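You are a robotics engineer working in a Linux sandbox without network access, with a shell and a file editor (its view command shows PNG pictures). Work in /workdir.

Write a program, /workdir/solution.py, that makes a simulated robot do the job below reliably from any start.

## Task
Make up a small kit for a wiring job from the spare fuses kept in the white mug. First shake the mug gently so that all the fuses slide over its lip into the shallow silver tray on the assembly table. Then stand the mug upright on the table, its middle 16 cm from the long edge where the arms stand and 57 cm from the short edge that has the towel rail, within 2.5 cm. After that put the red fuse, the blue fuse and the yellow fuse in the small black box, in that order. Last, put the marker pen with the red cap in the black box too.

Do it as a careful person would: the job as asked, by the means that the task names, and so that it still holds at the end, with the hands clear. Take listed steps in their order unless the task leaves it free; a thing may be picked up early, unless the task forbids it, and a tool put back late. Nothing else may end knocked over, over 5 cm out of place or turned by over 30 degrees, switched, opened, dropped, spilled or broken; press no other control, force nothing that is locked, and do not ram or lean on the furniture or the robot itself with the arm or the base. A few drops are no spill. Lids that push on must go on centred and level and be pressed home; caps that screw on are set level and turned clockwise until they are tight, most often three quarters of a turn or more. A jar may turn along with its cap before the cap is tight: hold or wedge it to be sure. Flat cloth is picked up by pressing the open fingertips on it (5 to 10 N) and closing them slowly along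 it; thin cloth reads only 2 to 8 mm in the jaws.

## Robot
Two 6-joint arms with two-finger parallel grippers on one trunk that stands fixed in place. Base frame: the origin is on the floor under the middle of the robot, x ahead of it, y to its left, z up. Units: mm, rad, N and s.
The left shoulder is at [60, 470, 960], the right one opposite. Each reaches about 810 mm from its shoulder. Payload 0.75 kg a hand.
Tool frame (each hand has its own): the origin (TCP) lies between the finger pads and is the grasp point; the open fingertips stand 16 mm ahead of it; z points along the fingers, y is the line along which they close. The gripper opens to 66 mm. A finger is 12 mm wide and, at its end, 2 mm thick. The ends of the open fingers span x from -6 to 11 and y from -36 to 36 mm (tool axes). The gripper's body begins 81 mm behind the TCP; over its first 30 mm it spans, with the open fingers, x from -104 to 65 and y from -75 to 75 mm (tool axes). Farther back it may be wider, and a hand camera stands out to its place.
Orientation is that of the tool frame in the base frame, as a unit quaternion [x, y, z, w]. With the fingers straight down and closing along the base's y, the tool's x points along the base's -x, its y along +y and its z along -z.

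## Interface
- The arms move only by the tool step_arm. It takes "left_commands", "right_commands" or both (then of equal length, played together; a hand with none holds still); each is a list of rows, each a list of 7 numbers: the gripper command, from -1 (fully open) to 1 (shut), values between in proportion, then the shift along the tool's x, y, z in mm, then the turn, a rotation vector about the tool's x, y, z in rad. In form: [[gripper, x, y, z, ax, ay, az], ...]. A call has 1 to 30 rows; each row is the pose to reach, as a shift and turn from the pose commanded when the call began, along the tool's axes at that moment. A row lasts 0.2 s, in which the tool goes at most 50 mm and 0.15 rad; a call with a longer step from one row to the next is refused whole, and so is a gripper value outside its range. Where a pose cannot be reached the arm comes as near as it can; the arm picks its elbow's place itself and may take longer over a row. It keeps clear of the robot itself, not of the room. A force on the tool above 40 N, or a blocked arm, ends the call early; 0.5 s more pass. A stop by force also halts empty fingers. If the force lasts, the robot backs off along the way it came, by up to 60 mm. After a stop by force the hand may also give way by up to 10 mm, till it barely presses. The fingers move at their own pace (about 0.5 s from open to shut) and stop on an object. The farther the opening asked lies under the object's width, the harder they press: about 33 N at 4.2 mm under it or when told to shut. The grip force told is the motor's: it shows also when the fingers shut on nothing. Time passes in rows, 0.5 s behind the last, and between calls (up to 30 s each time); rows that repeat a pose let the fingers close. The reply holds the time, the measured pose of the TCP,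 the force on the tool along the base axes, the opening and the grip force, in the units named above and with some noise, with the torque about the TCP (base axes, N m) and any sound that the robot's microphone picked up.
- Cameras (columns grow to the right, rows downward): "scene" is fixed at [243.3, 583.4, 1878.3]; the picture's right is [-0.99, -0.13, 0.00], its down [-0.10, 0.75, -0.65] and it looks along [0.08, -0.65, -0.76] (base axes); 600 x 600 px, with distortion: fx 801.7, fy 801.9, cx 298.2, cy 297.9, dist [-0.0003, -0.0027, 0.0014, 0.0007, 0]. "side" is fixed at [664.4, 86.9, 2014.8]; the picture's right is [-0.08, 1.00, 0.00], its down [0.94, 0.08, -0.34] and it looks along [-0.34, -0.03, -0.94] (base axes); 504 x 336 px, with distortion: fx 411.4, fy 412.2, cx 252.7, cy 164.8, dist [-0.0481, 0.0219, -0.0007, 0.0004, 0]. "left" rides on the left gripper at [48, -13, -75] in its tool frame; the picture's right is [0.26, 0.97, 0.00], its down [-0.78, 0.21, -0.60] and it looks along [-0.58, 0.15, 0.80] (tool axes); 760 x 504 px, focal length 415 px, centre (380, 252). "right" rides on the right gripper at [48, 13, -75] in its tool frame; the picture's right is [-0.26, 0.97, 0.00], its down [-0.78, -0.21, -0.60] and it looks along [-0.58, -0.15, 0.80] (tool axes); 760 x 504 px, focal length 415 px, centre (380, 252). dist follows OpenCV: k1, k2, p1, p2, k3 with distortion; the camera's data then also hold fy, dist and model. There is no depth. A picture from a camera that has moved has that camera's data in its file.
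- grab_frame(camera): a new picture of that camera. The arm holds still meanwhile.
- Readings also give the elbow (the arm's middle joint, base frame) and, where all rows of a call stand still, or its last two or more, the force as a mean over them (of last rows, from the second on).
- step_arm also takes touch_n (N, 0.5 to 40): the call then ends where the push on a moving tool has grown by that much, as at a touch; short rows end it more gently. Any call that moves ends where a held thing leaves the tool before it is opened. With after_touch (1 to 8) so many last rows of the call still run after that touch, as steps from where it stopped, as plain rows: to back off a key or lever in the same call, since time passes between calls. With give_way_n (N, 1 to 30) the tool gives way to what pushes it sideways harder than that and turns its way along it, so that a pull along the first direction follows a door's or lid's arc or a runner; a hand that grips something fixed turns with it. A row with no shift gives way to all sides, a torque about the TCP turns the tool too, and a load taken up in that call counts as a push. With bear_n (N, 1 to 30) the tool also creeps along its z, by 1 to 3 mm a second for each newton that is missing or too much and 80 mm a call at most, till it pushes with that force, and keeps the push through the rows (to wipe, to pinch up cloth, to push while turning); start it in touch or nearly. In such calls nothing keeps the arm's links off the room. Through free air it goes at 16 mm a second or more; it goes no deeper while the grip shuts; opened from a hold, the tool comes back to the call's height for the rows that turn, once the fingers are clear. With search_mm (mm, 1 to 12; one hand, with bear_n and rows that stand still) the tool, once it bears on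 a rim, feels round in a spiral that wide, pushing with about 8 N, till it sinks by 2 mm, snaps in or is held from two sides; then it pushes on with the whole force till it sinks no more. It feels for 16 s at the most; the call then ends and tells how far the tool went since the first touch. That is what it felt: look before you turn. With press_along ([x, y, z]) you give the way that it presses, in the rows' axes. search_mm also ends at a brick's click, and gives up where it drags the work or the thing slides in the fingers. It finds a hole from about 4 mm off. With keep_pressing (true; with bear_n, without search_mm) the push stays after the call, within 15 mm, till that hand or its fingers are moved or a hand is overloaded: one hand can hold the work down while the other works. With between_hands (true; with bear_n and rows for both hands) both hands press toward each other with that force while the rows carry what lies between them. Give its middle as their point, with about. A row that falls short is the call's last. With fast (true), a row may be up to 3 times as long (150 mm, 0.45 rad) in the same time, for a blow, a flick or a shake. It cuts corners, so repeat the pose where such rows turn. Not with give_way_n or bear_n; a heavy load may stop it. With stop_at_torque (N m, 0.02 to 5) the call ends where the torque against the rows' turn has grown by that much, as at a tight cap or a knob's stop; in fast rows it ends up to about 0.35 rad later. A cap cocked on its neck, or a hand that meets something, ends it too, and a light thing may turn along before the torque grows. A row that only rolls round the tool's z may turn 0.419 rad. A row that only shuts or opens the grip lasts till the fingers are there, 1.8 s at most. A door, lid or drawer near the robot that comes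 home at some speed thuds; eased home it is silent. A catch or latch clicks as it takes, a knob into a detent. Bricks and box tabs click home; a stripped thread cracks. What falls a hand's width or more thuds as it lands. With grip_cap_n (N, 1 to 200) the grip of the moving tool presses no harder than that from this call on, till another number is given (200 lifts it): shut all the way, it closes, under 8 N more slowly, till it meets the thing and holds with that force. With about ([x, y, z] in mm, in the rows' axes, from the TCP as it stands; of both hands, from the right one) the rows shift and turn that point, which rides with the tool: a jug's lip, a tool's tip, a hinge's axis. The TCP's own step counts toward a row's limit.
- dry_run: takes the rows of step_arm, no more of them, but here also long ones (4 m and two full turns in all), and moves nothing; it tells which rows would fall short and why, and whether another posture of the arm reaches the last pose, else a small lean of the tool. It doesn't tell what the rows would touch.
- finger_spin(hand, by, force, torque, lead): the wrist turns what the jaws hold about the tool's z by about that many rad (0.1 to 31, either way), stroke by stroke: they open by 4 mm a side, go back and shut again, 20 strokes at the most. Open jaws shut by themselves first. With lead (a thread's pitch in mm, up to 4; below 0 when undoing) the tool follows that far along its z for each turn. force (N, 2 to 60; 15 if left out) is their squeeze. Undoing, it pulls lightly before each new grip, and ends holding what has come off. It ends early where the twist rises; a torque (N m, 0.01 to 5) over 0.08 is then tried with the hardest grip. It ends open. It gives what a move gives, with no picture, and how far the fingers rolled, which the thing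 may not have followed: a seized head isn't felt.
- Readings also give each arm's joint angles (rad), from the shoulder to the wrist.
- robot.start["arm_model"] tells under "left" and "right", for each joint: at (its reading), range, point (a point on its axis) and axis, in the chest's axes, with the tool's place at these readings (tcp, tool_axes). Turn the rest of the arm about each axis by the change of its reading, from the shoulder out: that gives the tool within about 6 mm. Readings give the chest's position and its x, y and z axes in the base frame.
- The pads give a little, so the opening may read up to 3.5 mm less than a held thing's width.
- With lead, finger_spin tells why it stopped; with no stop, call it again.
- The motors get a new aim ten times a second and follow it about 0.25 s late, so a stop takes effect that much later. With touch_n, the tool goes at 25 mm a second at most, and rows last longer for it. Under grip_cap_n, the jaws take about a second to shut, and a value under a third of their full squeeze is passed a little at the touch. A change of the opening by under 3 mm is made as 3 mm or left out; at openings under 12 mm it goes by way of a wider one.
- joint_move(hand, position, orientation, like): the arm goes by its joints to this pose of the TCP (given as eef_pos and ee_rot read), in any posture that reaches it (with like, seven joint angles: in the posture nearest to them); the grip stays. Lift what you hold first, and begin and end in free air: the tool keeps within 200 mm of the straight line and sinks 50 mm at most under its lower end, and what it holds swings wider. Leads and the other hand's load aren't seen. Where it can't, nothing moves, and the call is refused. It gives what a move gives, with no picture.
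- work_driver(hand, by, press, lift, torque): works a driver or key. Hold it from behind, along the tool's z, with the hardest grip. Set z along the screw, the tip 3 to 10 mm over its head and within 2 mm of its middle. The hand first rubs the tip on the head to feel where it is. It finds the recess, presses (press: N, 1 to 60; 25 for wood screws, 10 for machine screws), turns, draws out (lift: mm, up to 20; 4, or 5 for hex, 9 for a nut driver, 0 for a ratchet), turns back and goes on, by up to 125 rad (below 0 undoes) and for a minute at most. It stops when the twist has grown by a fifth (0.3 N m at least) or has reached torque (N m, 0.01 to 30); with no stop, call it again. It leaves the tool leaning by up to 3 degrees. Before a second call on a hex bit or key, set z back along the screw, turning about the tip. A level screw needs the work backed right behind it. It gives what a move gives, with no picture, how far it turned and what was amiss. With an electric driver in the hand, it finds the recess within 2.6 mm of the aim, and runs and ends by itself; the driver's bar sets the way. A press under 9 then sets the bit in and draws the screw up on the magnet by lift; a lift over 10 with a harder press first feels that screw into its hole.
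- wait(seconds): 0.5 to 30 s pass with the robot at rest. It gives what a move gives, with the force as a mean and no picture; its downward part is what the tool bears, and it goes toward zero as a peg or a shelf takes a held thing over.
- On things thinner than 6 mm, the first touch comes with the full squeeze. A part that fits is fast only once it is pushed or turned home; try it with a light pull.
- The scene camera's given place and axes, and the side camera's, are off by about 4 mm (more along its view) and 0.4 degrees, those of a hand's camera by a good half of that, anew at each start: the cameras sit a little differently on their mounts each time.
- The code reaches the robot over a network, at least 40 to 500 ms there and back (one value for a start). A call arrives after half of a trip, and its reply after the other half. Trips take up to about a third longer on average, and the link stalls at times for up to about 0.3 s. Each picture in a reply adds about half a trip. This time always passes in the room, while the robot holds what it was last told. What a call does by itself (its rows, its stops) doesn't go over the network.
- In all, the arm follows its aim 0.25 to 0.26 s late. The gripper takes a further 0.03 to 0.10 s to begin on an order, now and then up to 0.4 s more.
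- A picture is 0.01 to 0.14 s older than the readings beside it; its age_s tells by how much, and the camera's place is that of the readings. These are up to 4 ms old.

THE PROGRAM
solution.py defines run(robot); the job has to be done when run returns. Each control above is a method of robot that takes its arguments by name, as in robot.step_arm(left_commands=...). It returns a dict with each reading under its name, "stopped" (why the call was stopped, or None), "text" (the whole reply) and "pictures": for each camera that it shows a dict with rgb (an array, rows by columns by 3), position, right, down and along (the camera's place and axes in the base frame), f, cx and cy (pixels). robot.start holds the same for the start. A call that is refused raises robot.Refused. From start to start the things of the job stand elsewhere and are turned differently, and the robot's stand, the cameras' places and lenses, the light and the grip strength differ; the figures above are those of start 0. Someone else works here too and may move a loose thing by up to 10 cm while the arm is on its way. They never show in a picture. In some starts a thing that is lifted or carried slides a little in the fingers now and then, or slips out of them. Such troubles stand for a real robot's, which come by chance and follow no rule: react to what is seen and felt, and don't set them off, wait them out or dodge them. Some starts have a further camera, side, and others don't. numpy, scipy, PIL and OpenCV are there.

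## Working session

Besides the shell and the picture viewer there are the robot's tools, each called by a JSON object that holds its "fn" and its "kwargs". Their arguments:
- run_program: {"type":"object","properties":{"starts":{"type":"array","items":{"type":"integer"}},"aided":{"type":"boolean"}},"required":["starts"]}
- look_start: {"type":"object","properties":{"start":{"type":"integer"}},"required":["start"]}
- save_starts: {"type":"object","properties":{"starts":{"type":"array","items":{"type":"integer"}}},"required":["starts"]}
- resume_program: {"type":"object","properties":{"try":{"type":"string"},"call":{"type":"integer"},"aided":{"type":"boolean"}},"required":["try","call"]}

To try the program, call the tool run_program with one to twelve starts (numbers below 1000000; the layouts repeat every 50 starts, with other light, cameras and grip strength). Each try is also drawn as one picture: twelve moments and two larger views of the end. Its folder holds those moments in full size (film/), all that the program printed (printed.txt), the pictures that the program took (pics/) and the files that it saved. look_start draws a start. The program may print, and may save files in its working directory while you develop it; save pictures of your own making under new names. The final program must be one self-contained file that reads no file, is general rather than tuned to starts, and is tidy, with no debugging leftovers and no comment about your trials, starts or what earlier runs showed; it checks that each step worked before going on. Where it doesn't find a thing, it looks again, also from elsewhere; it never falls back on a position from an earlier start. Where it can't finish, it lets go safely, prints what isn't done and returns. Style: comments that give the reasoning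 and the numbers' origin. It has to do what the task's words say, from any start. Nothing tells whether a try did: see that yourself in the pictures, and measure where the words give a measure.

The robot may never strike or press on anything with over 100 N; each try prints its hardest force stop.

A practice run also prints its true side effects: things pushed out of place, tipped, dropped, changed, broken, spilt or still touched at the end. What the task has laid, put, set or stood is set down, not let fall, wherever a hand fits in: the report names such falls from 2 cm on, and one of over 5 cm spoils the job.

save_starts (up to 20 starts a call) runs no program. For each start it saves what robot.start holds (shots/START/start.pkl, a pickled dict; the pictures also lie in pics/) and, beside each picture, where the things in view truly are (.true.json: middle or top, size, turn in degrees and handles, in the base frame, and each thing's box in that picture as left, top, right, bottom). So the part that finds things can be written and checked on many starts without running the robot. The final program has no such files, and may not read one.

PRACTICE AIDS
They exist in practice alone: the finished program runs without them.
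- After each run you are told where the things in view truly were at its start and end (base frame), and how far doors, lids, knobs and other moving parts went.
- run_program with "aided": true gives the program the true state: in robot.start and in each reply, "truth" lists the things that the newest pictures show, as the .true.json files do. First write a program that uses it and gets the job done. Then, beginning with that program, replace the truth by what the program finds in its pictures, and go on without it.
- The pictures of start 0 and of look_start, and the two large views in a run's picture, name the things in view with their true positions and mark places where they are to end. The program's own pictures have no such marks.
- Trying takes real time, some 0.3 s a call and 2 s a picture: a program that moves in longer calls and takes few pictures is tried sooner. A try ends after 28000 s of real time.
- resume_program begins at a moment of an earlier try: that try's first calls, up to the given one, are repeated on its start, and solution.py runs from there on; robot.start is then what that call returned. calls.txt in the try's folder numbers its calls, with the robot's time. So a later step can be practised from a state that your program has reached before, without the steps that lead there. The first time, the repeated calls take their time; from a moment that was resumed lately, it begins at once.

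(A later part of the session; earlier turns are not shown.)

```bash
cd /workdir && cat src/30_model.py src/40_arm.py
```

```text
# ------------------------------------------------------------- what the hand must keep clear of

# A box with its upright edges rounded by `radius`. Coming nearer than `margin` costs, and a touch
# costs `weight`. Throughout the planning, a cost of 1 is a blemish and one of 10 is a real risk.
Solid = namedtuple("Solid", "middle half margin weight radius axes", defaults=(0, np.eye(3)))


def walls(size):
    """The four walls of a tray, thickened outward so that no finger slips through unnoticed."""
    outs = [flat(quarter * np.pi / 2) for quarter in range(4)]
    return [Solid(out * (size / 2 - WALL + 4) + size / 2 * UP, np.where(abs(out) > 0.5, 4, size / 2), 5, 10)
            for out in outs]


SIZES = {"tray": TRAY_SIZE, "box": BOX_SIZE}
PARTS = {
    **{name: [Solid(0 * UP, FUSE_BODY / 2 - 0.5, 3, 5), Solid((0, 16, 0), (11.5, BLADE / 2, 3.5), 3, 5)]
       for name in FUSES},
    "tray": walls(TRAY_SIZE),
    "box": walls(BOX_SIZE),
    "mug": [Solid(UP * MUG_HEIGHT / 2, UP * MUG_HEIGHT / 2, 18, 30, MUG_RADIUS), Solid((58, 0, 48), (19, 7, 37), 18, 30)],
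    "pen": [Solid(0 * UP, PEN_SIZE / 2, 8, 8)],
    # The table, a little sunk since fingertips may touch it, and the other tools and parts, which
    # stand from 290 mm behind its edge on and are up to 150 mm tall.
    "edge": [Solid((0, 0, -110), (2000, 2000, 100), 5, 20), Solid((590, 0, 50), (300, 2000, 100), 10, 4)],
}


def pose_of(name, fit):
    """The pose that a fit stands for. The round pen's roll about its own axis means nothing."""
    if name == "pen":
        along = fit.axes[:, 0]
        return fit.place, rot(heading_of(along) * UP) @ rot([0, -np.arcsin(along[2]), 0])
    return fit.place, fit.axes if name in FUSES else rot(fit.heading * UP)


def apparent_pose(tcp, fit):
    """A standing thing's pose with the lean that the hand's tilt error lends it."""
    return tcp + rot(fit.tilt) @ (fit.place - tcp), fit.axes


def fit_of(place, axes):
    tilt = np.cross(UP, axes[:, 2])
    tilt *= np.arctan2(length(tilt), axes[2, 2]) / (length(tilt) + 1e-9)
    return Fit(place, heading_of(rot(-tilt) @ axes[:, 0]), tilt)


def is_inside(name, fit, points, margin=0.0):
    """Which points lie over the floor of the tray or the box."""
    return (abs((points - fit.place) @ rot(fit.heading * UP)) < SIZES[name] / 2 - WALL + margin)[..., :2].all(axis=-1)


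def hide_walls(view, name, fit):
    """Covers those walls of the tray or the box that stand between the camera and its floor."""
    size = SIZES[name]
    for quarter in range(4):
        out, along = flat(quarter * np.pi / 2), flat((quarter + 1) * np.pi / 2)
        corners = grid(abs(out) @ size / 2 - [0, WALL], np.array([-1, 1]) * (abs(along) @ size / 2), (0, size[2]))
        frame = rot(fit.heading * UP) @ np.c_[out, along, UP]
        if (view.eye - fit.place) @ frame[:, 0] > corners[:, 0].min():
            view.cover(fit.place + corners @ frame.T, 3)


def outline(name):
    """Points on the surface of a thing that can be held, in its own frame."""
    if name == "mug":
        return np.array([MUG_RADIUS * flat(a) + z * UP for a in np.arange(12) * np.pi / 6 for z in (0, 48, 95)])
    if name == "pen":
        return np.array([(x, 8.5 * np.sin(a), 8.5 * np.cos(a)) for x in (-67, -25, 25, 67) for a in np.arange(6) * np.pi / 3])
    return np.vstack([grid((-1, 1), (-1, 1), (-1, 1)) * FUSE_BODY / 2, grid((-11.5, 11.5), [10 + BLADE], [0])])


def hand_points(opening):
    """Points on the fingers, their rail, the two camera housings and the wrist (tool frame)."""
    return np.vstack([finger_corners(opening, (0, 5, 10, 16, 23, 31, 42, 58, 72)).reshape(-1, 3),
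                      grid((-30, 33), (-75, -38, 0, 38, 75), (-72, -105)), grid((-104, -70), (-25, 25), (-88, -130)),
                      grid([65], (-25, 0, 25), (-75, -100)), grid((-35, 35), (-35, 35), (-150, -200))])


def hand_solids(place, axes):
    """A hand as something for the other one to keep well away from."""
    return [Solid(place + axes @ middle, half, 45, 30, 0, axes)
            for middle, half in (((0, 0, -28), (25, 50, 44)), ((-20, 0, -140), (85, 75, 68)))]


def solids_of(name, place, axes):
    return [part._replace(middle=place + axes @ part.middle, axes=axes) for part in PARTS[name]]


def gap(solid, points):
    """Distance of points from a solid, negative inside."""
    x, y, z = np.moveaxis(abs((points - np.float32(solid.middle)) @ np.float32(solid.axes)) - np.float32(solid.half), -1, 0)
    across = np.hypot(np.maximum(x, 0), np.maximum(y, 0)) + np.minimum(np.maximum(x, y), 0) - solid.radius
    return np.hypot(np.maximum(across, 0), np.maximum(z, 0)) + np.minimum(np.maximum(across, z), 0)


def crowding(solids, points, places, axes, room=0.0):
    """Cost of having these points at each pose; `room` widens all margins."""
    points = np.float32(places[:, None] + points @ np.swapaxes(axes, -1, -2))
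    cost = np.zeros(len(places))
    for solid in solids:
        cost += solid.weight * np.maximum(1 - gap(solid, points).min(axis=1) / (solid.margin + room), 0) ** 2
    return cost


# ---------------------------------------------------------------------------------- the arms

UPPER_ARM, FOREARM, HAND = 305.9, 300.0, 200.0    # shoulder to elbow to wrist to TCP, from arm_model
OPEN = 66.0
# Where a joint turns back, friction holds it until its aim has crossed this much slack, or a little more.
SLACK = np.array([4, 24, 14, 4, 6, 5]) / 1000


class Setback(Exception):
    """A step went wrong in a way that another go may mend."""


def strain(joints):
    """Cost of postures. The hard limits lie a little inside the joints' ranges, clear of the straight
    wrist, and clear of the straight elbow, where friction reads as a large force."""
    _, shoulder, elbow, roll, wrist, spin = np.moveaxis(joints, -1, 0)
    cost = 0
    for angle, easy, hard in ((elbow, 0.9, 0.5), (elbow, 2.2, 2.6), (shoulder, -0.4, -0.8), (shoulder, 1.15, 1.3),
                              (abs(roll), 1.6, 2.7), (wrist, 0.6, 0.3), (wrist, 2.0, 2.16), (abs(spin), 2.2, 2.95)):
        share = np.maximum((angle - easy) / (hard - easy), 0)
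        cost = cost + 3 * np.minimum(share, 1) ** 2 + 100 * (share > 1) * share
    return cost


class Arm:
    """One arm with its gripper and camera."""

    def __init__(self, robot, side):
        self.robot, self.side = robot, side
        self.shoulder = np.add(robot.start["chest position"], [60, 470 if side == "left" else -470, 0])
        self.read(robot.start)
        self.aim, self.opening, self.force = self.at, OPEN, 200
        self.way_out = None                  # where to withdraw to while the fingers are among things
        self.sense = np.zeros(6)             # in which each joint was last driven
        self.held, self.grip = None, None    # the name of what is held and its pose in the tool frame
        picture = robot.start["pictures"][side]
        self.eye = self.axes.T @ (picture["position"] - self.place)
        self.eye_axes = np.array([picture["right"], picture["down"], picture["along"]]) @ self.axes
        self.mount_errors = []

    def read(self, reply):
        self.place = np.array(reply[self.side + "_eef_pos"], float)
        self.axes = Rotation.from_quat(reply[self.side + "_ee_rot"]).as_matrix()
        self.width = reply[self.side + "_width"]
        self.at = self.joints(self.place, self.axes)

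    def joints(self, places, axes):
        """Waist, shoulder, elbow, forearm roll, wrist pitch and tool roll for poses, elbow up."""
        wrist = places - HAND * axes[..., 2] - self.shoulder
        cosine = (length(wrist) ** 2 - UPPER_ARM ** 2 - FOREARM ** 2) / (2 * UPPER_ARM * FOREARM)
        waist, elbow = heading_of(wrist), np.arccos(np.clip(cosine, -1, 1))
        shoulder = (np.arctan2(length(wrist[..., :2]), wrist[..., 2])
                    - np.arctan2(FOREARM * np.sin(elbow), UPPER_ARM + FOREARM * np.cos(elbow)))
        rest = np.swapaxes(tool_axes(waist, shoulder + elbow - np.pi / 2), -1, -2) @ axes
        return np.stack([waist, shoulder, elbow, heading_of(rest[..., 2]), np.arccos(np.clip(rest[..., 2, 2], -1, 1)),
                         np.arctan2(rest[..., 2, 1], -rest[..., 2, 0])], axis=-1)

    def poses(self, joints):
        waist, shoulder, elbow, roll, wrist, spin = np.moveaxis(joints, -1, 0)
        upper, fore = (tool_axes(waist, angle - np.pi / 2) for angle in (shoulder, shoulder + elbow))
        axes = fore @ tool_axes(roll, wrist - np.pi / 2) @ rot(np.multiply.outer(spin, UP))
        return self.shoulder + UPPER_ARM * upper[..., 2] + FOREARM * fore[..., 2] + HAND * axes[..., 2], axes

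    def load_points(self):
        return self.grip[0] + outline(self.held) @ self.grip[1].T if self.held else np.zeros((0, 3))

    def points(self):
        """The hand as it is now, with what it holds (tool frame)."""
        return np.vstack([hand_points(self.width), self.load_points()])

    def load_pose(self):
        return self.place + self.axes @ self.grip[0], self.axes @ self.grip[1]

    def take_on(self, name, place, axes):
        """Notes that the thing at this pose now moves with the hand."""
        self.held, self.grip = name, ((place - self.place) @ self.axes, self.axes.T @ axes)

    def holding_at(self, places, axes):
        """Tool poses that bring the held thing to these poses."""
        axes = axes @ self.grip[1].T
        return places - turned(axes, self.grip[0]), axes

    def send(self, aims, wobble=0 * UP, **options):
        """Plays these joint aims as rows, every other one shifted by `wobble` either way."""
        for first in range(0, len(aims), 30):
            part = aims[first:first + 30]
            (origin, frame), (places, axes) = self.poses(self.aim), self.poses(part)
            places[:-1] += np.outer((-1) ** np.arange(len(part) - 1), wobble)
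            rows = np.c_[np.full(len(part), 1 - 2 * self.opening / OPEN), (places - origin) @ frame, rotvec(frame.T @ axes)]
            reply = self.robot.step_arm(**{self.side + "_commands": rows.tolist()}, **options)
            self.read(reply)
            self.aim = part[-1]
            # A stop leaves the aim where the arm is; so does a row that falls short, without a word.
            if reply["stopped"] or length(self.place - places[-1]) > 55:
                self.aim, self.sense = self.at, np.zeros(6)
                raise Setback(f"the {self.side} arm was stopped: {reply['stopped'] or 'out of reach'}")

    def follow(self, path, pace, **options):
        """Runs through joint angles at `pace` mm a row. The soft joints trail their aims, so each aim
        keeps the lead that it has now, and jumps the slack where its joint has to turn back."""
        aims, wanted, lead = [self.aim], self.at, self.aim - self.at
        for joints in path:
            moves = abs(joints - wanted) > 0.002    # about 1 mm at the tool
            sense = np.where(moves, np.sign(joints - wanted), self.sense)
            wanted, lead, self.sense = np.where(moves, joints, wanted), lead + (sense - self.sense) * SLACK / 2, sense
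            aims.append(wanted + lead)
        places, axes = self.poses(np.array(aims))
        turns = length(rotvec(np.swapaxes(axes[:-1], 1, 2) @ axes[1:]))
        rows = np.r_[0, np.cumsum(np.maximum(length(np.diff(places, axis=0)) / pace, turns / min(pace / 120, 0.13)) + 1e-6)]
        steps = np.linspace(0, rows[-1], int(rows[-1]) + 2)[1:]
        self.send(np.array([[np.interp(step, rows, column) for column in np.transpose(aims)]
                            for step in [*steps, steps[-1]]]), **options)

    def line(self, place, axes, pace=12.0, **options):
        """Goes straight to a pose, as far as that can be reached."""
        turn = rotvec(self.axes.T @ axes)
        shares = np.linspace(0, 1, int(max(length(place - self.place) / 3, length(turn) / 0.03)) + 2)[1:, None]
        path = self.joints(self.place + shares * (place - self.place), self.axes @ rot(shares * turn))
        if path[:, 2].min() < min(0.3, self.at[2] - 0.05):
            raise Setback(f"the {self.side} arm can't reach that far")
        self.follow(path, pace, **options)

    def press(self, place, axes, back=UP):
        """Advances to a pose from the direction `back` until something is in the way, and returns how
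        far short it stayed.

        The force reading is mostly friction, so a touch is told by the tool staying behind. The arm
        gives by 1 to 2 N a mm, and stages of 7 mm keep a touch light.
        """
        distance = (self.place - place) @ back
        for left in np.linspace(distance, 0, int(abs(distance) / 7) + 2)[1:]:
            self.line(place + left * back, axes, 4)
            if (self.place - place) @ back > left + 3.5:    # friction may do that once, but not twice
                before = self.place
                self.line(self.place - 3 * back, axes, 4)
                if (before - self.place) @ back < 1:
                    break
        return (self.place - place) @ back

    def withdraw(self):
        way_out, self.way_out = self.way_out, None
        if way_out:
            self.line(*way_out, 8)

    def set_opening(self, opening, force=200, rows=4):
        self.opening, self.force = min(opening, OPEN), force
        self.send(np.tile(self.aim, (rows, 1)), grip_cap_n=force)

    def look(self):
        """A new view from the hand's camera. The open fingers in it show how the camera is mounted."""
        picture = self.robot.grab_frame(camera=self.side)["pictures"][self.side]
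        if self.width > 40 and not self.held and len(self.mount_errors) < 4:
            self.mount_errors.append(mount_error(picture, self.place, self.axes, self.width))
        error = max(self.mount_errors, key=lambda found: found[1], default=[0 * UP])[0]
        return View({**picture, "position": picture["position"] - self.axes @ error}, (self.place, self.axes, self.width))
```

```bash
cd /workdir && cat src/50_plans.py
```

```text
# ---------------------------------------------------------------------------------- planning

# A pose of the tool, to be reached along a straight line from the direction `back`.
Plan = namedtuple("Plan", "cost place axes back opening")

# Ways to hold loose things: the line to close along, the middle of the hold, its width and its cost.
HOLDS = {**dict.fromkeys(FUSES, [((1, 0, 0), (0, 0, 0), 29, 0), ((0, 1, 0), (0, BLADE / 2, 0), 32, 0.7),
                                 ((0, 0, 1), (0, 0, 0), 8, 0)]),
         "pen": [((0, 1, 0), (0, 0, 0), 18, 0)]}
PAD = np.array([3.2, 0.0, 12.0])              # the middle of the last 8 mm of the pads (tool frame)


class Planner:
    """Chooses poses and paths for an arm among these solids. After a setback, `variety` adds random
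    costs, so that the next go differs from the last."""

    def __init__(self, arm, solids, variety=0.0):
        self.arm, self.solids, self.variety = arm, solids, variety

    def cheapest(self, places, axes, cost, opening, back=UP, stops=(0, 8, 20, 45, 80), room=0.0):
        """The best of these poses, counting the worst that is met at the stops on the way back."""
        back, points = np.broadcast_to(back, places.shape), np.vstack([hand_points(opening), self.arm.load_points()])
        cost = cost + self.variety * RANDOM.random(len(places))
        cost = cost + np.max([strain(self.arm.joints(places + stop * back, axes)) for stop in stops], axis=0)
        best = Plan(np.inf, *[None] * 4)
        for few in np.array_split(np.argsort(cost), len(cost) // 300 + 1):
            if cost[few[0]] >= best.cost:
                break
            total = cost[few] + np.max([crowding(self.solids, points, places[few] + stop * back[few], axes[few], room)
                                        for stop in stops], axis=0)
            i = few[total.argmin()]
            best = min(best, Plan(total.min(), places[i], axes[i], back[i], opening), key=lambda plan: plan.cost)
        return best

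    def path_cost(self, joints, room):
        """The cost of each path in [path, step, joint]."""
        steps = joints.reshape(-1, 6)
        cost = strain(steps) + crowding(self.solids, self.arm.points(), *self.arm.poses(steps), room)
        cost = cost.reshape(joints.shape[:2])
        return cost.max(axis=1) + 3 * cost.mean(axis=1)

    def route(self, place, axes):
        """A path in joint angles to a pose, lifted from the shoulder as far as things are in the way."""
        share, rises = np.linspace(0, 1, 25)[:, None], np.array([0, 0.07, 0.15, 0.25, 0.4])
        path = self.arm.at + share ** 2 * (3 - 2 * share) * (self.arm.joints(place, axes) - self.arm.at)
        paths = path + np.multiply.outer(rises, np.sin(np.pi * share) * [0, -1, 0, 0, 0, 0])
        return paths[np.argmin(self.path_cost(paths, 15) + 4 * rises), 1:]

    def viewpoint(self, target, distance, slant):
        """A pose that shows the target over the fingertips, seen at about `slant` from the vertical."""
        ray = np.array([0, -0.2, 0.98]) @ self.arm.eye_axes
        turn, pitch, spin = grid(range(-60, 61, 15), range(30, 121, 6), range(-90, 91, 30)).T * DEGREE
        axes = tool_axes(heading_of(target - self.arm.shoulder) + turn, pitch) @ rot(np.outer(spin, UP))
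        cost = ((np.arccos(-(axes @ ray)[:, 2]) - slant) / 0.25) ** 2 + turn ** 2 + spin ** 2
        return self.cheapest(target - axes @ (self.arm.eye + distance * ray), axes, cost, OPEN, stops=[0], room=25)

    def grasp(self, name, fit):
        """Fingertips astride a fuse or the pen, as deep as its underside. A leaning tool reaches
        farther; tight jaws, a skew or a hold off the middle get past walls and neighbours."""
        (centre, frame), plans = pose_of(name, fit), []
        bottom = (centre + outline(name) @ frame.T)[:, 2].min()
        for line_of_hold, middle, width, price in HOLDS[name]:
            closing, middle = frame @ line_of_hold, centre + frame @ middle
            slope = np.arcsin(closing[2])
            if abs(slope) > 50 * DEGREE:
                continue
            flip, skew, lean, slide, follow = grid((-90, 90), range(-14, 15, 7), range(-60, 61, 10), (-5, 0, 5),
                                                   (0, 1) if abs(slope) > 0.1 else [0]).T
            heading = heading_of(closing) + (flip + skew) * DEGREE
            axes = (rot(np.outer(follow * slope, flat(heading_of(closing) - np.pi / 2)))
                    @ tool_axes(heading, (90 - lean) * DEGREE))
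            places = middle + slide[:, None] * tool_axes(heading, 0)[..., 2] - axes @ PAD
            tips = (axes[:, 2] @ finger_corners(width, [0]).reshape(-1, 3).T).min(axis=1)
            places[:, 2] = max(bottom, middle[2] - abs(closing[2]) * width / 2 - 8) - tips
            cost = price + (skew / 12) ** 2 + (lean / 35) ** 2 + (slide / 7) ** 2 + ((1 - follow) * slope / 0.25) ** 2
            back = (UP - axes[..., 2]) / length(UP - axes[..., 2])[:, None]
            plans += [self.cheapest(places, axes, cost + tight, width + 2 * clearance, back)
                      for clearance, tight in ((8, 0), (4, 1))]
        return min(plans, key=lambda plan: plan.cost)

    def fingertip(self, fit, shift):
        """Shut fingertips on top of a fuse, where they can draw it along by `shift`."""
        turn, lean = grid(range(-90, 91, 15), range(0, 61, 10)).T
        axes = tool_axes(heading_of(fit.place - self.arm.shoulder) + turn * DEGREE, (90 - lean) * DEGREE)
        places = fit.place + UP * FUSE_BODY[2] / 2 - axes @ (7, 0, 16)
        cost = (lean / 35) ** 2 + crowding(self.solids, hand_points(0), places + shift, axes)
        return self.cheapest(places, axes, cost, 0, UP)

    def drop(self, name, fit, toward):
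        """A pose that lays what is held on the floor of the tray or the box, rather near `toward`."""
        arm, floor = self.arm, fit.place + FLOOR * UP
        if arm.held == "pen":    # longer than the box: 42 degrees leave it 5 mm to each wall
            turn, dip = grid((-138, -42, 42, 138), range(-12, 13, 4)).T
            places, axes = arm.holding_at(floor, rot(np.outer(fit.heading + turn * DEGREE, UP)) @ rot(np.outer(dip * DEGREE, [0, 1, 0])))
            cost, floor = (dip / 5) ** 2, floor + FUSE_BODY[2] * UP    # it comes to lie on the fuses
        else:
            x, y, turn, lean = grid(range(-36, 37, 9), range(-36, 37, 9), range(-105, 106, 15), range(0, 61, 15)).T
            axes = tool_axes(heading_of(floor - arm.shoulder) + turn * DEGREE, (90 - lean) * DEGREE)
            spots = floor + np.c_[x, y, 0 * x] @ rot(fit.heading * UP).T
            places = spots - axes @ arm.grip[0]
            cost = 8 * (1 - (axes @ arm.grip[1])[:, 2, 2] ** 2) + length(spots - toward) / 40
            cost += 100 * ~is_inside(name, fit, spots, -20)
        lowest = np.vstack([arm.load_points(), finger_corners(arm.width, [0]).reshape(-1, 3)])
        places[:, 2] = floor[2] - (axes[:, 2] @ lowest.T).min(axis=1)
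        cost += 0.2 * length(arm.joints(places, axes) - arm.at)
        return self.cheapest(places, axes, cost, arm.width + 8, room=0 if arm.held == "pen" else 7)

    def handle(self, mug):
        """One finger through the mug's handle and one outside it, so that the lip stays free and a
        mug that slides still hangs on a finger."""
        side, pitch = grid((-90, 90), (24, 30, 38, 46)).T * DEGREE
        axes = tool_axes(mug.heading + side, pitch)
        places = mug.place + 73 * flat(mug.heading) + 56 * UP - 2 * axes[..., 2]
        return self.cheapest(places, axes, (pitch / DEGREE - 30) ** 2 / 100, 28, -axes[..., 2])

    def pour(self, stance, tray):
        """The stances from which to shake the mug over the tray, coming from `stance`.

        The lip hangs 28 mm short of the tray's middle, since the fuses slide on by about as much,
        and goes to and fro along the tray, so that they don't land in a heap.
        """
        way, spin = grid(stance[2] / DEGREE + np.arange(-120, 121, 10), range(-30, 31, 10)).T * DEGREE
        lips = tray.place - 28 * tool_axes(way, 0)[..., 2]
        stances = np.stack([np.c_[(lips + (-1) ** i * 22 * flat(tray.heading))[:, :2], way, spin, np.full(len(way), tilt)]
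                            for i, tilt in enumerate(SHAKE_TILTS)], axis=1)
        path = np.concatenate([np.linspace(stance, stances[:, 0], 10, axis=1), stances[:, 1:]], axis=1)
        joints = self.arm.joints(*self.arm.holding_at(*mug_poses(path.reshape(-1, 5)))).reshape(len(way), -1, 6)
        cost = (self.path_cost(joints, 0) + 20 * (abs(np.diff(joints, axis=1)).max(axis=(1, 2)) > 0.8)
                + (spin / 0.4) ** 2 + 2 * np.sin(way - tray.heading) ** 2)
        return stances[cost.argmin()], cost.min()


# The mug's wall is level at 90 degrees, and by 130 even a fuse that doesn't hop slides down it.
SHAKE_TILTS = np.array([84, 98, 106, 114, 122, 130]) * DEGREE


def mug_poses(stances):
    """Poses of the mug for stances, which are rows of: x and y of the lip's lowest point, the heading
    to pour along, the handle's turn from the top, and the tilt. The mug stays just over the tray's rim."""
    x, y, way, spin, tilt = np.transpose(stances)
    axes = tool_axes(way, tilt - np.pi / 2)
    height = TABLE + TRAY_SIZE[2] + 12 + MUG_HEIGHT * np.maximum(np.cos(tilt), 0) + 15 * ramp(tilt, 1.6, 1.2)
    return np.c_[x, y, height] - axes @ (MUG_RADIUS, 0, MUG_HEIGHT), axes @ rot(np.outer(np.pi + spin, UP))


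def upright_stance(place, heading):
    return np.r_[(place - MUG_RADIUS * flat(heading))[:2], wrap(heading - np.pi), 0, 0]
```

```bash
cd /workdir && cat src/60_job.py
```

```text
# ----------------------------------------------------------------------------------- the job

FROM_LONG_EDGE, FROM_SHORT_EDGE = 160.0, 570.0
FOUND = 0.64    # true fits have a quality of 0.7 and more, chance ones stay near 0.5
# How far a hand's camera stands from a thing to find it, and how slanted it looks. The mug shows its
# handle best from aside; into the tray and the box one looks as steeply as the arm can.
SIGHTS = {"mug": (260, 43 * DEGREE), "tray": (260, 10 * DEGREE), "box": (260, 0), "pen": (250, 20 * DEGREE)}


class Job:
    """The left hand works the mug, the right hand fills the box.

    Each step is written as one go that starts from whatever state it finds and returns True once it
    has seen its result; `persist` repeats it after a setback.
    """

    def __init__(self, robot):
        self.robot = robot
        self.left, self.right = self.arms = Arm(robot, "left"), Arm(robot, "right")
        self.things = {}           # the latest fit of everything that has been seen
        self.setbacks = 0          # within the present step
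        self.tried = []            # the ways in which that step has gone at a fuse
        self.stance = None         # of the mug in the hand
        self.mug_goal = None       # the pose that it is to be set down in

    def persist(self, step, goes=14):
        self.setbacks, self.tried, troubled = 0, [], False
        for _ in range(goes):
            try:
                if troubled:
                    self.recover()
                troubled = False
                if step():
                    return True
            except (Setback, self.robot.Refused) as trouble:
                print("Setback:", trouble)
                self.setbacks, troubled = self.setbacks + 1, True
        return False

    def recover(self):
        """Takes stock of what each hand still holds, and gets it out from among things."""
        for arm in self.arms:
            arm.set_opening(arm.opening, arm.force)
            if arm.held and arm.width < 3:
                place, axes = arm.load_pose()
                self.things[arm.held] = Fit(np.r_[place[:2], self.things[arm.held].place[2]], heading_of(axes[:, 0]))
                arm.held = None
            if not arm.held and arm.opening == 0 and arm.width >= 3:
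                arm.set_opening(arm.width + 10)
            arm.withdraw()

    # Moving about

    def planner(self, arm, without=()):
        other = self.left if arm is self.right else self.right
        solids = hand_solids(other.place, other.axes)
        for name, fit in self.things.items():
            if name in PARTS and name not in (*without, arm.held, other.held):
                solids += solids_of(name, *pose_of(name, fit))
        return Planner(arm, solids, min(self.setbacks, 4))

    def travel(self, arm, place, axes):
        if length(place - arm.place) > 15 or length(rotvec(arm.axes.T @ axes)) > 0.1:
            arm.follow(self.planner(arm).route(place, axes), 20 if arm.held else 35)

    def park(self, *arms):
        """In front of its shoulder and well over the table, a hand hides nothing from the fixed cameras."""
        for arm in arms:
            self.travel(arm, np.r_[300, arm.shoulder[1], TABLE + 240], tool_axes(0, np.pi / 2))

    def steer(self, arm, name, plan, stations):
        """Closes in on a planned pose at a thing, and returns that pose as corrected at each station."""
        place, axes = plan.place, plan.axes
        self.travel(arm, place + (stations[0] + 15) * plan.back, axes)
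        if not arm.held:
            arm.set_opening(plan.opening)
        arm.way_out = place + stations[0] * plan.back, axes
        for station, doubt in zip(stations, (1, 0.4)):
            arm.line(place + station * plan.back, axes, 8)
            view, last = arm.look(), self.things[name]
            if arm.held == "pen":
                load = place + axes @ arm.grip[0], axes @ arm.grip[1]
                self.check_grip(arm, view)
                place, axes = arm.holding_at(*load)
            fit = refine(self.masked(view, name), name, last, 9 * doubt, 6 * DEGREE * doubt,
                         lift=1 + 4 * doubt, tilt=(5 if name in FUSES else 2.5) * DEGREE * doubt)
            if fit.quality < FOUND or fit.seen < 0.2 or length(fit.place - last.place) > 30:
                raise Setback(f"the {name} isn't where it was")
            turn = rot((fit.heading - last.heading) * UP)
            place, axes, self.things[name] = fit.place + turn @ (place - last.place), turn @ axes, fit
        return place, axes

    # Finding things

    def masked(self, view, name):
        """The view with all that may hide this thing covered."""
        for arm in self.arms:
            if arm.held:
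                view.cover(arm.place + arm.load_points() @ arm.axes.T)
        for container in SIZES if name in LOOSE else ():
            hide_walls(view, container, self.things[container])
        if name in FUSES:
            view.paint_over(FUSES[name], self.things[name].place)
        return view

    def view_from(self, arm, target, distance, slant):
        plan = self.planner(arm).viewpoint(target, distance, slant)
        self.travel(arm, plan.place, plan.axes)
        if not arm.held and arm.opening < OPEN:
            arm.set_opening(OPEN)
        return arm.look()

    def fixed_views(self):
        self.park(*self.arms)
        for camera in ("scene", "side"):
            if camera in self.robot.start["pictures"]:
                yield View(self.robot.grab_frame(camera=camera)["pictures"][camera])

    def sweep(self):
        """Views of the table's near strip from the hands, one after the other."""
        for arm, y in ((self.right, -350), (self.right, -150), (self.right, 50), (self.left, 250)):
            self.park(*(other for other in self.arms if other is not arm))
            yield self.view_from(arm, np.array([self.things["edge"].place[0] + 130, y, TABLE]), 380, 25 * DEGREE)

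    def pick_out(self, view, name, places):
        """Notes where among these places a thing is, and tells whether it was there at all."""
        pixels = view.pixels(places)
        places = places[((pixels > 0) & (pixels < view.open.shape[::-1])).all(axis=1)]
        if len(places):
            headings = np.arange(0, 180 if name in SIZES else 360, 10 if name != "mug" else 20) * DEGREE
            fit = search(self.masked(view, name), name, places, headings)
            if fit.quality > FOUND and fit.seen > 0.3:
                self.things[name] = fit
                return True
        return False

    def survey(self, *names):
        """Finds things anywhere on the near half of the table."""
        places = self.things["edge"].place + grid(range(0, 400, 8), range(-640, 500, 8), [0])
        for view in chain(self.fixed_views(), self.sweep()):
            names = [name for name in names if not self.pick_out(view, name, places + (name == "pen") * 9 * UP)]
            if not names:
                return
        raise Setback(f"can't find the {names[0]}")

    def spot(self, view, name):
        """Finds a thing within the 10 cm that someone may have moved it since it was last seen."""
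        return self.pick_out(view, name, self.things[name].place + grid(range(-128, 129, 8), range(-128, 129, 8), [0]))

    def locate(self, arm, name):
        """Finds a thing with a hand's camera, and returns a view that has it in the middle."""
        for _ in range(3):
            last = self.things[name]
            view = self.view_from(arm, last.place, *SIGHTS[name])
            if not self.spot(view, name):
                self.survey(name)
            elif length(self.things[name].place - last.place) < 40:
                return view
        raise Setback(f"can't get a good look at the {name}")

    def fuses_in(self, view, container):
        """The names of the fuses that show in the tray or the box; their fits are noted."""
        fit, names = self.things[container], []
        view.level(fit.tilt)
        hide_walls(view, container, fit)
        for name in FUSES:
            fuse = find_fuse(view, name, fit.place[2] + FLOOR, lambda points: is_inside(container, fit, points, 8))
            if fuse and fuse.quality > FOUND:
                self.things[name] = fuse
                names.append(name)
        return names

    def check_grip(self, arm, view):
        """Measures how the mug or the pen sits in the fingers: it droops, and it may slide."""
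        name, (place, axes) = arm.held, arm.load_pose()
        guess = fit_of(place, axes)
        if name == "mug":
            guess = guess._replace(place=arm.place + rot(-guess.tilt) @ (place - arm.place))
        fit = refine(view, name, guess, 5, 4 * DEGREE, 4, 12 * DEGREE)
        if fit.quality > 0.5:
            arm.take_on(name, *(pose_of(name, fit) if name == "pen" else apparent_pose(arm.place, fit)))

    def get_bearings(self):
        """Finds the table's two edges and the things on it."""
        self.things["edge"] = edge = max(map(find_long_edge, self.fixed_views()), key=lambda fit: fit.quality)
        self.survey("mug", "tray", "box", "pen")
        # No fixed camera shows the corner with the towel rail well; it lies about ahead of the left shoulder.
        # It is found from above, and measured from so near that the hand's tilt error hardly counts.
        place = edge.place + (self.left.shoulder[1] + (100, -80, 260)[self.setbacks % 3]) * flat(edge.heading + np.pi / 2)
        for height, heading, span in ((240, 20, range(-120, 341, 5)), (60, 45, range(-40, 41, 5))):
            self.travel(self.left, place + (10, -10, height), tool_axes(heading * DEGREE, np.pi / 2))
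            corner = search(self.left.look(), "corner", place + grid(range(-40, 41, 5), span, [0]),
                            edge.heading + np.arange(-6, 7, 2) * DEGREE, tilt=1.5 * DEGREE)
            if corner.quality < FOUND:
                raise Setback("can't find the table's corner")
            self.things["corner"], place = corner, np.r_[corner.place[:2], TABLE]
        return True

    # The mug

    def mug_shift(self):
        """How far the mug has to move. Each distance is a difference within one camera, whose errors
        thus drop out: the fixed one shows the long edge, and the left hand's has seen the corner."""
        self.survey("mug", "tray")
        edge, seen = self.things["edge"], self.things["mug"]
        self.locate(self.left, "mug")
        mug, out, along = self.things["mug"], flat(edge.heading), flat(edge.heading + np.pi / 2)
        shift = ((FROM_LONG_EDGE - (seen.place - edge.place) @ out) * out
                 + ((self.things["corner"].place - mug.place) @ along - FROM_SHORT_EDGE) * along)
        # With its handle, the mug's middle lies 19 mm off its axis; this aim suits both. Part of the
        # 25 mm allowed may be spent on keeping clear of the tray.
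        shift -= 8 * flat(mug.heading)
        offsets = grid(range(-12, 13, 3), range(-12, 13, 3), [0])
        cost = crowding(solids_of("tray", *pose_of("tray", self.things["tray"])), outline("mug"),
                        seen.place + shift + offsets, np.eye(3), room=12)
        return shift + offsets[np.argmin(cost + (length(offsets) / 8) ** 2)]

    def take_mug(self, shift):
        """Lifts the mug by its handle, to be set down again `shift` away."""
        arm = self.left
        plan = self.planner(arm, ["mug"]).handle(self.things["mug"])
        place, axes = self.steer(arm, "mug", plan, (80, 40))
        if arm.press(place, axes, plan.back) > 10:
            raise Setback("a finger didn't get through the handle")
        arm.set_opening(0)
        if not 5 < arm.width < 18:    # the handle is 9 to 12 mm thick
            raise Setback("the fingers missed the handle")
        mug = self.things["mug"]
        seen, leaning = apparent_pose(arm.place, mug)
        arm.take_on("mug", seen, leaning)
        self.mug_goal, self.stance = (seen + shift, leaning), upright_stance(mug.place, mug.heading)
        arm.way_out = None
        arm.line(arm.place + 60 * UP, axes, 6)
        self.check_grip(arm, arm.look())

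    def swing_mug(self, stance, pace, **options):
        stances = np.linspace(self.stance, stance, 25)[1:]
        self.left.follow(self.left.joints(*self.left.holding_at(*mug_poses(stances))), pace, **options)
        self.stance = stance

    def pour(self):
        """Shakes the mug out over the tray, while the right hand's camera watches the tray."""
        arm = self.left
        if not arm.held:
            self.take_mug(self.mug_shift())
        watching, stances, stage = None, None, 0
        while stage < len(SHAKE_TILTS):
            view = self.view_from(self.right, self.things["tray"].place, 350, 45 * DEGREE) if watching is None else self.right.look()
            if not self.spot(view, "tray"):
                raise Setback("lost sight of the tray")
            if watching is None or length((self.things["tray"].place - watching.place)[:2]) > 15:
                watching = self.things["tray"]
                stances, cost = self.planner(arm).pour(self.stance, watching)
                self.swing_mug(np.r_[self.stance[:4], min(self.stance[4], SHAKE_TILTS[0])], 12)
                self.swing_mug(stances[0], 12)
                stage = 1
            else:
                self.swing_mug(stances[stage], 4, wobble=6 * flat(stances[stage, 2]))
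                stage += 1
        self.swing_mug(np.r_[self.stance[:4], SHAKE_TILTS[0]], 12)
        self.swing_mug(upright_stance(self.mug_goal[0], heading_of(self.mug_goal[1][:, 0])), 12)
        # A fuse that still doesn't show after a second shaking isn't in the mug either.
        self.tried.append("shaken")
        return len(self.fuses_in(self.locate(self.right, "tray"), "tray")) == len(FUSES) or len(self.tried) > 1

    def stand_mug(self):
        """Sets the mug down at its place, or checks that it stands there."""
        arm = self.left
        if not arm.held:
            shift = self.mug_shift()
            if length(shift) < 12:
                return True
            self.take_mug(shift)
        self.swing_mug(upright_stance(self.mug_goal[0], heading_of(self.mug_goal[1][:, 0])), 12)
        self.check_grip(arm, arm.look())
        place, axes = arm.holding_at(*self.mug_goal)
        arm.line(place + 30 * UP, axes, 8)
        arm.way_out = place + 50 * UP, axes
        if arm.press(place - 8 * UP, axes) > 24:
            self.mug_goal = self.mug_goal[0] + 8 * flat(heading_of(place - self.things["tray"].place)), self.mug_goal[1]
            raise Setback("something is in the mug's way")
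        arm.set_opening(0, force=4, rows=6)    # a slack grip lets it settle on its foot
        self.things["mug"] = Fit(np.r_[arm.load_pose()[0][:2], TABLE], heading_of(self.mug_goal[1][:, 0]))
        arm.held, arm.way_out = None, (arm.place - 80 * axes[:, 2], axes)
        arm.set_opening(24)
        arm.withdraw()
        return False

    # The box

    def take(self, arm, name, plan):
        """Lifts a fuse or the pen."""
        place, axes = self.steer(arm, name, plan, (70, 30))
        if arm.press(place - 2 * plan.back, axes, plan.back) > 8:
            raise Setback(f"a finger landed beside the {name} on something else")
        arm.set_opening(0, force=25 if name == "pen" else 15, rows=6)
        if not plan.opening - 24 < arm.width < plan.opening - 3 or arm.width < 3:
            raise Setback(f"the fingers missed the {name}")
        arm.take_on(name, *pose_of(name, self.things[name]))
        arm.withdraw()
        if arm.width < 3:
            raise Setback(f"the {name} slipped out")

    def put(self, arm, container):
        """Lays what the hand holds on the floor of the tray or the box."""
        name = arm.held
        if self.setbacks and self.tried[-1:] == ["put"]:
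            self.locate(arm, container)
        self.tried.append("put")
        fit = self.things[container]
        plan = self.planner(arm, FUSES if name == "pen" else ()).drop(container, fit, self.right.shoulder if container == "tray" else fit.place)
        rim = SIZES[container][2] - FLOOR
        place, axes = self.steer(arm, container, plan, (rim + 40, rim + 14))
        if arm.press(place, axes) > 19:    # more than two fuses high
            raise Setback(f"the {name} didn't get down into the {container}")
        self.things[name], arm.held = fit_of(*arm.load_pose()), None
        self.tried.append("let go")
        arm.set_opening(plan.opening)
        arm.withdraw()

    def draw_out(self, arm, name, plan, shift):
        """Draws a fuse away from the walls under the shut fingertips."""
        place, axes = self.steer(arm, name, plan._replace(opening=44), (70, 35))    # shut, they would hide it
        arm.set_opening(0)
        arm.press(place - 5 * UP, axes)
        arm.line(np.r_[(arm.place + shift)[:2], arm.place[2] - 3], axes, 4)
        arm.withdraw()

    def fetch_fuse(self, name):
        """Takes this fuse; or, if it lies badly, does what makes it easiest to take next time."""
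        lying = self.fuses_in(self.locate(self.right, "tray"), "tray")
        if name not in lying:
            top = max(lying, key=lambda other: self.things[other].place[2], default=None)
            if top and self.things[top].place[2] > self.things["tray"].place[2] + FLOOR + FUSE_BODY[2]:
                name = top    # it may lie under that one
            else:
                self.find_lost(name)
        fit, ways = self.things[name], []
        for arm, detour in ((self.right, 0), (self.left, 6)):
            self.park(self.left)
            planner = self.planner(arm)
            plan = planner.grasp(name, fit)
            covered = [other for other in lying if 3 < (self.things[other].place - fit.place)[2]
                       and length((self.things[other].place - fit.place)[:2]) < 25]
            ways.append((plan.cost + detour + 10 * len(covered), "take", arm, name, plan))
            if name not in lying or (ways[0][0] < 6 and not self.tried):
                continue
            for other in set(lying) - {name}:
                if length(self.things[other].place - fit.place) < 60:
                    plan, after = planner.grasp(other, self.things[other]), self.planner(self.right, [other]).grasp(name, fit)
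                    ways.append((plan.cost + after.cost + detour + 4, "take", arm, other, plan))
            shift = 30 * flat(heading_of(self.things["tray"].place - fit.place))
            plan = self.planner(arm, [name]).fingertip(fit, shift)
            ways.append((plan.cost + detour + 9, "draw", arm, name, plan, shift))
        _, action, arm, *details = way = min(ways, key=lambda way: way[0] + 4 * self.tried.count(way[1:4]))
        self.tried.append(way[1:4])
        if arm is self.left:
            self.park(self.right)
        (self.take if action == "take" else self.draw_out)(arm, *details)

    def find_lost(self, name):
        """Looks for a fuse on the table: first where it was last known, then all along."""
        def is_free(points):
            out = (points - self.things["edge"].place) @ flat(self.things["edge"].heading)
            return (out > -10) & (out < 300) & ~is_inside("box", self.things["box"], points)

        last = self.things.get(name, self.things["tray"])
        for view in chain([self.view_from(self.right, last.place, 300, 20 * DEGREE)], self.sweep()):
            place, axes = pose_of("pen", self.things["pen"])
            view.cover(place + outline("pen") @ axes.T, 12)
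            fit = find_fuse(view, name, TABLE, is_free)
            if fit and fit.quality > FOUND:
                self.things[name] = fit
                return
        raise Setback(f"can't find the {name}")

    def box_up(self, name):
        """Puts a fuse or the pen in the box, or checks that it is there."""
        for arm in self.arms:
            if arm.held:
                self.put(arm, "box" if arm is self.right and arm.held == name else "tray")
                return False
        self.park(self.left)
        view = self.locate(self.right, "box")
        if name in FUSES:
            if name in self.fuses_in(view, "box") and self.tried:
                return True
            self.fetch_fuse(name)
            return False
        self.locate(self.right, name)
        box, (place, axes) = self.things["box"], pose_of(name, self.things[name])
        ends = place + np.outer((-1, 1), axes[:, 0]) * PEN_SIZE[0] / 2
        if is_inside("box", box, ends, 6).all() and ends[:, 2].max() < box.place[2] + BOX_SIZE[2] - 9:
            return True
        self.take(self.right, name, self.planner(self.right).grasp(name, self.things[name]))
        return False

    def clear_away(self):
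        """Sets down whatever is still held, and takes both hands back."""
        self.recover()
        for arm in self.arms:
            if arm.held == "mug":
                self.stand_mug()
            elif arm.held:
                arm.press(np.r_[arm.place[:2], TABLE], arm.axes)
                arm.held, arm.way_out = None, (arm.place + 80 * UP, arm.axes)
                arm.set_opening(arm.width + 10)
                arm.withdraw()
        self.park(*self.arms)
        return True


def run(robot):
    job = Job(robot)
    steps = [("find the table's edges and the things", job.get_bearings),
             ("shake the fuses into the tray", job.pour),
             ("stand the mug at its place", job.stand_mug),
             *[(f"put the {name} in the box", partial(job.box_up, name)) for name in LOOSE],
             ("check that the mug still stands at its place", job.stand_mug)]
    while steps and job.persist(steps[0][1]):
        steps.pop(0)
    job.persist(job.clear_away, goes=3)
    print("Not done: " + "; ".join(what for what, _ in steps) if steps else "All done.")
```

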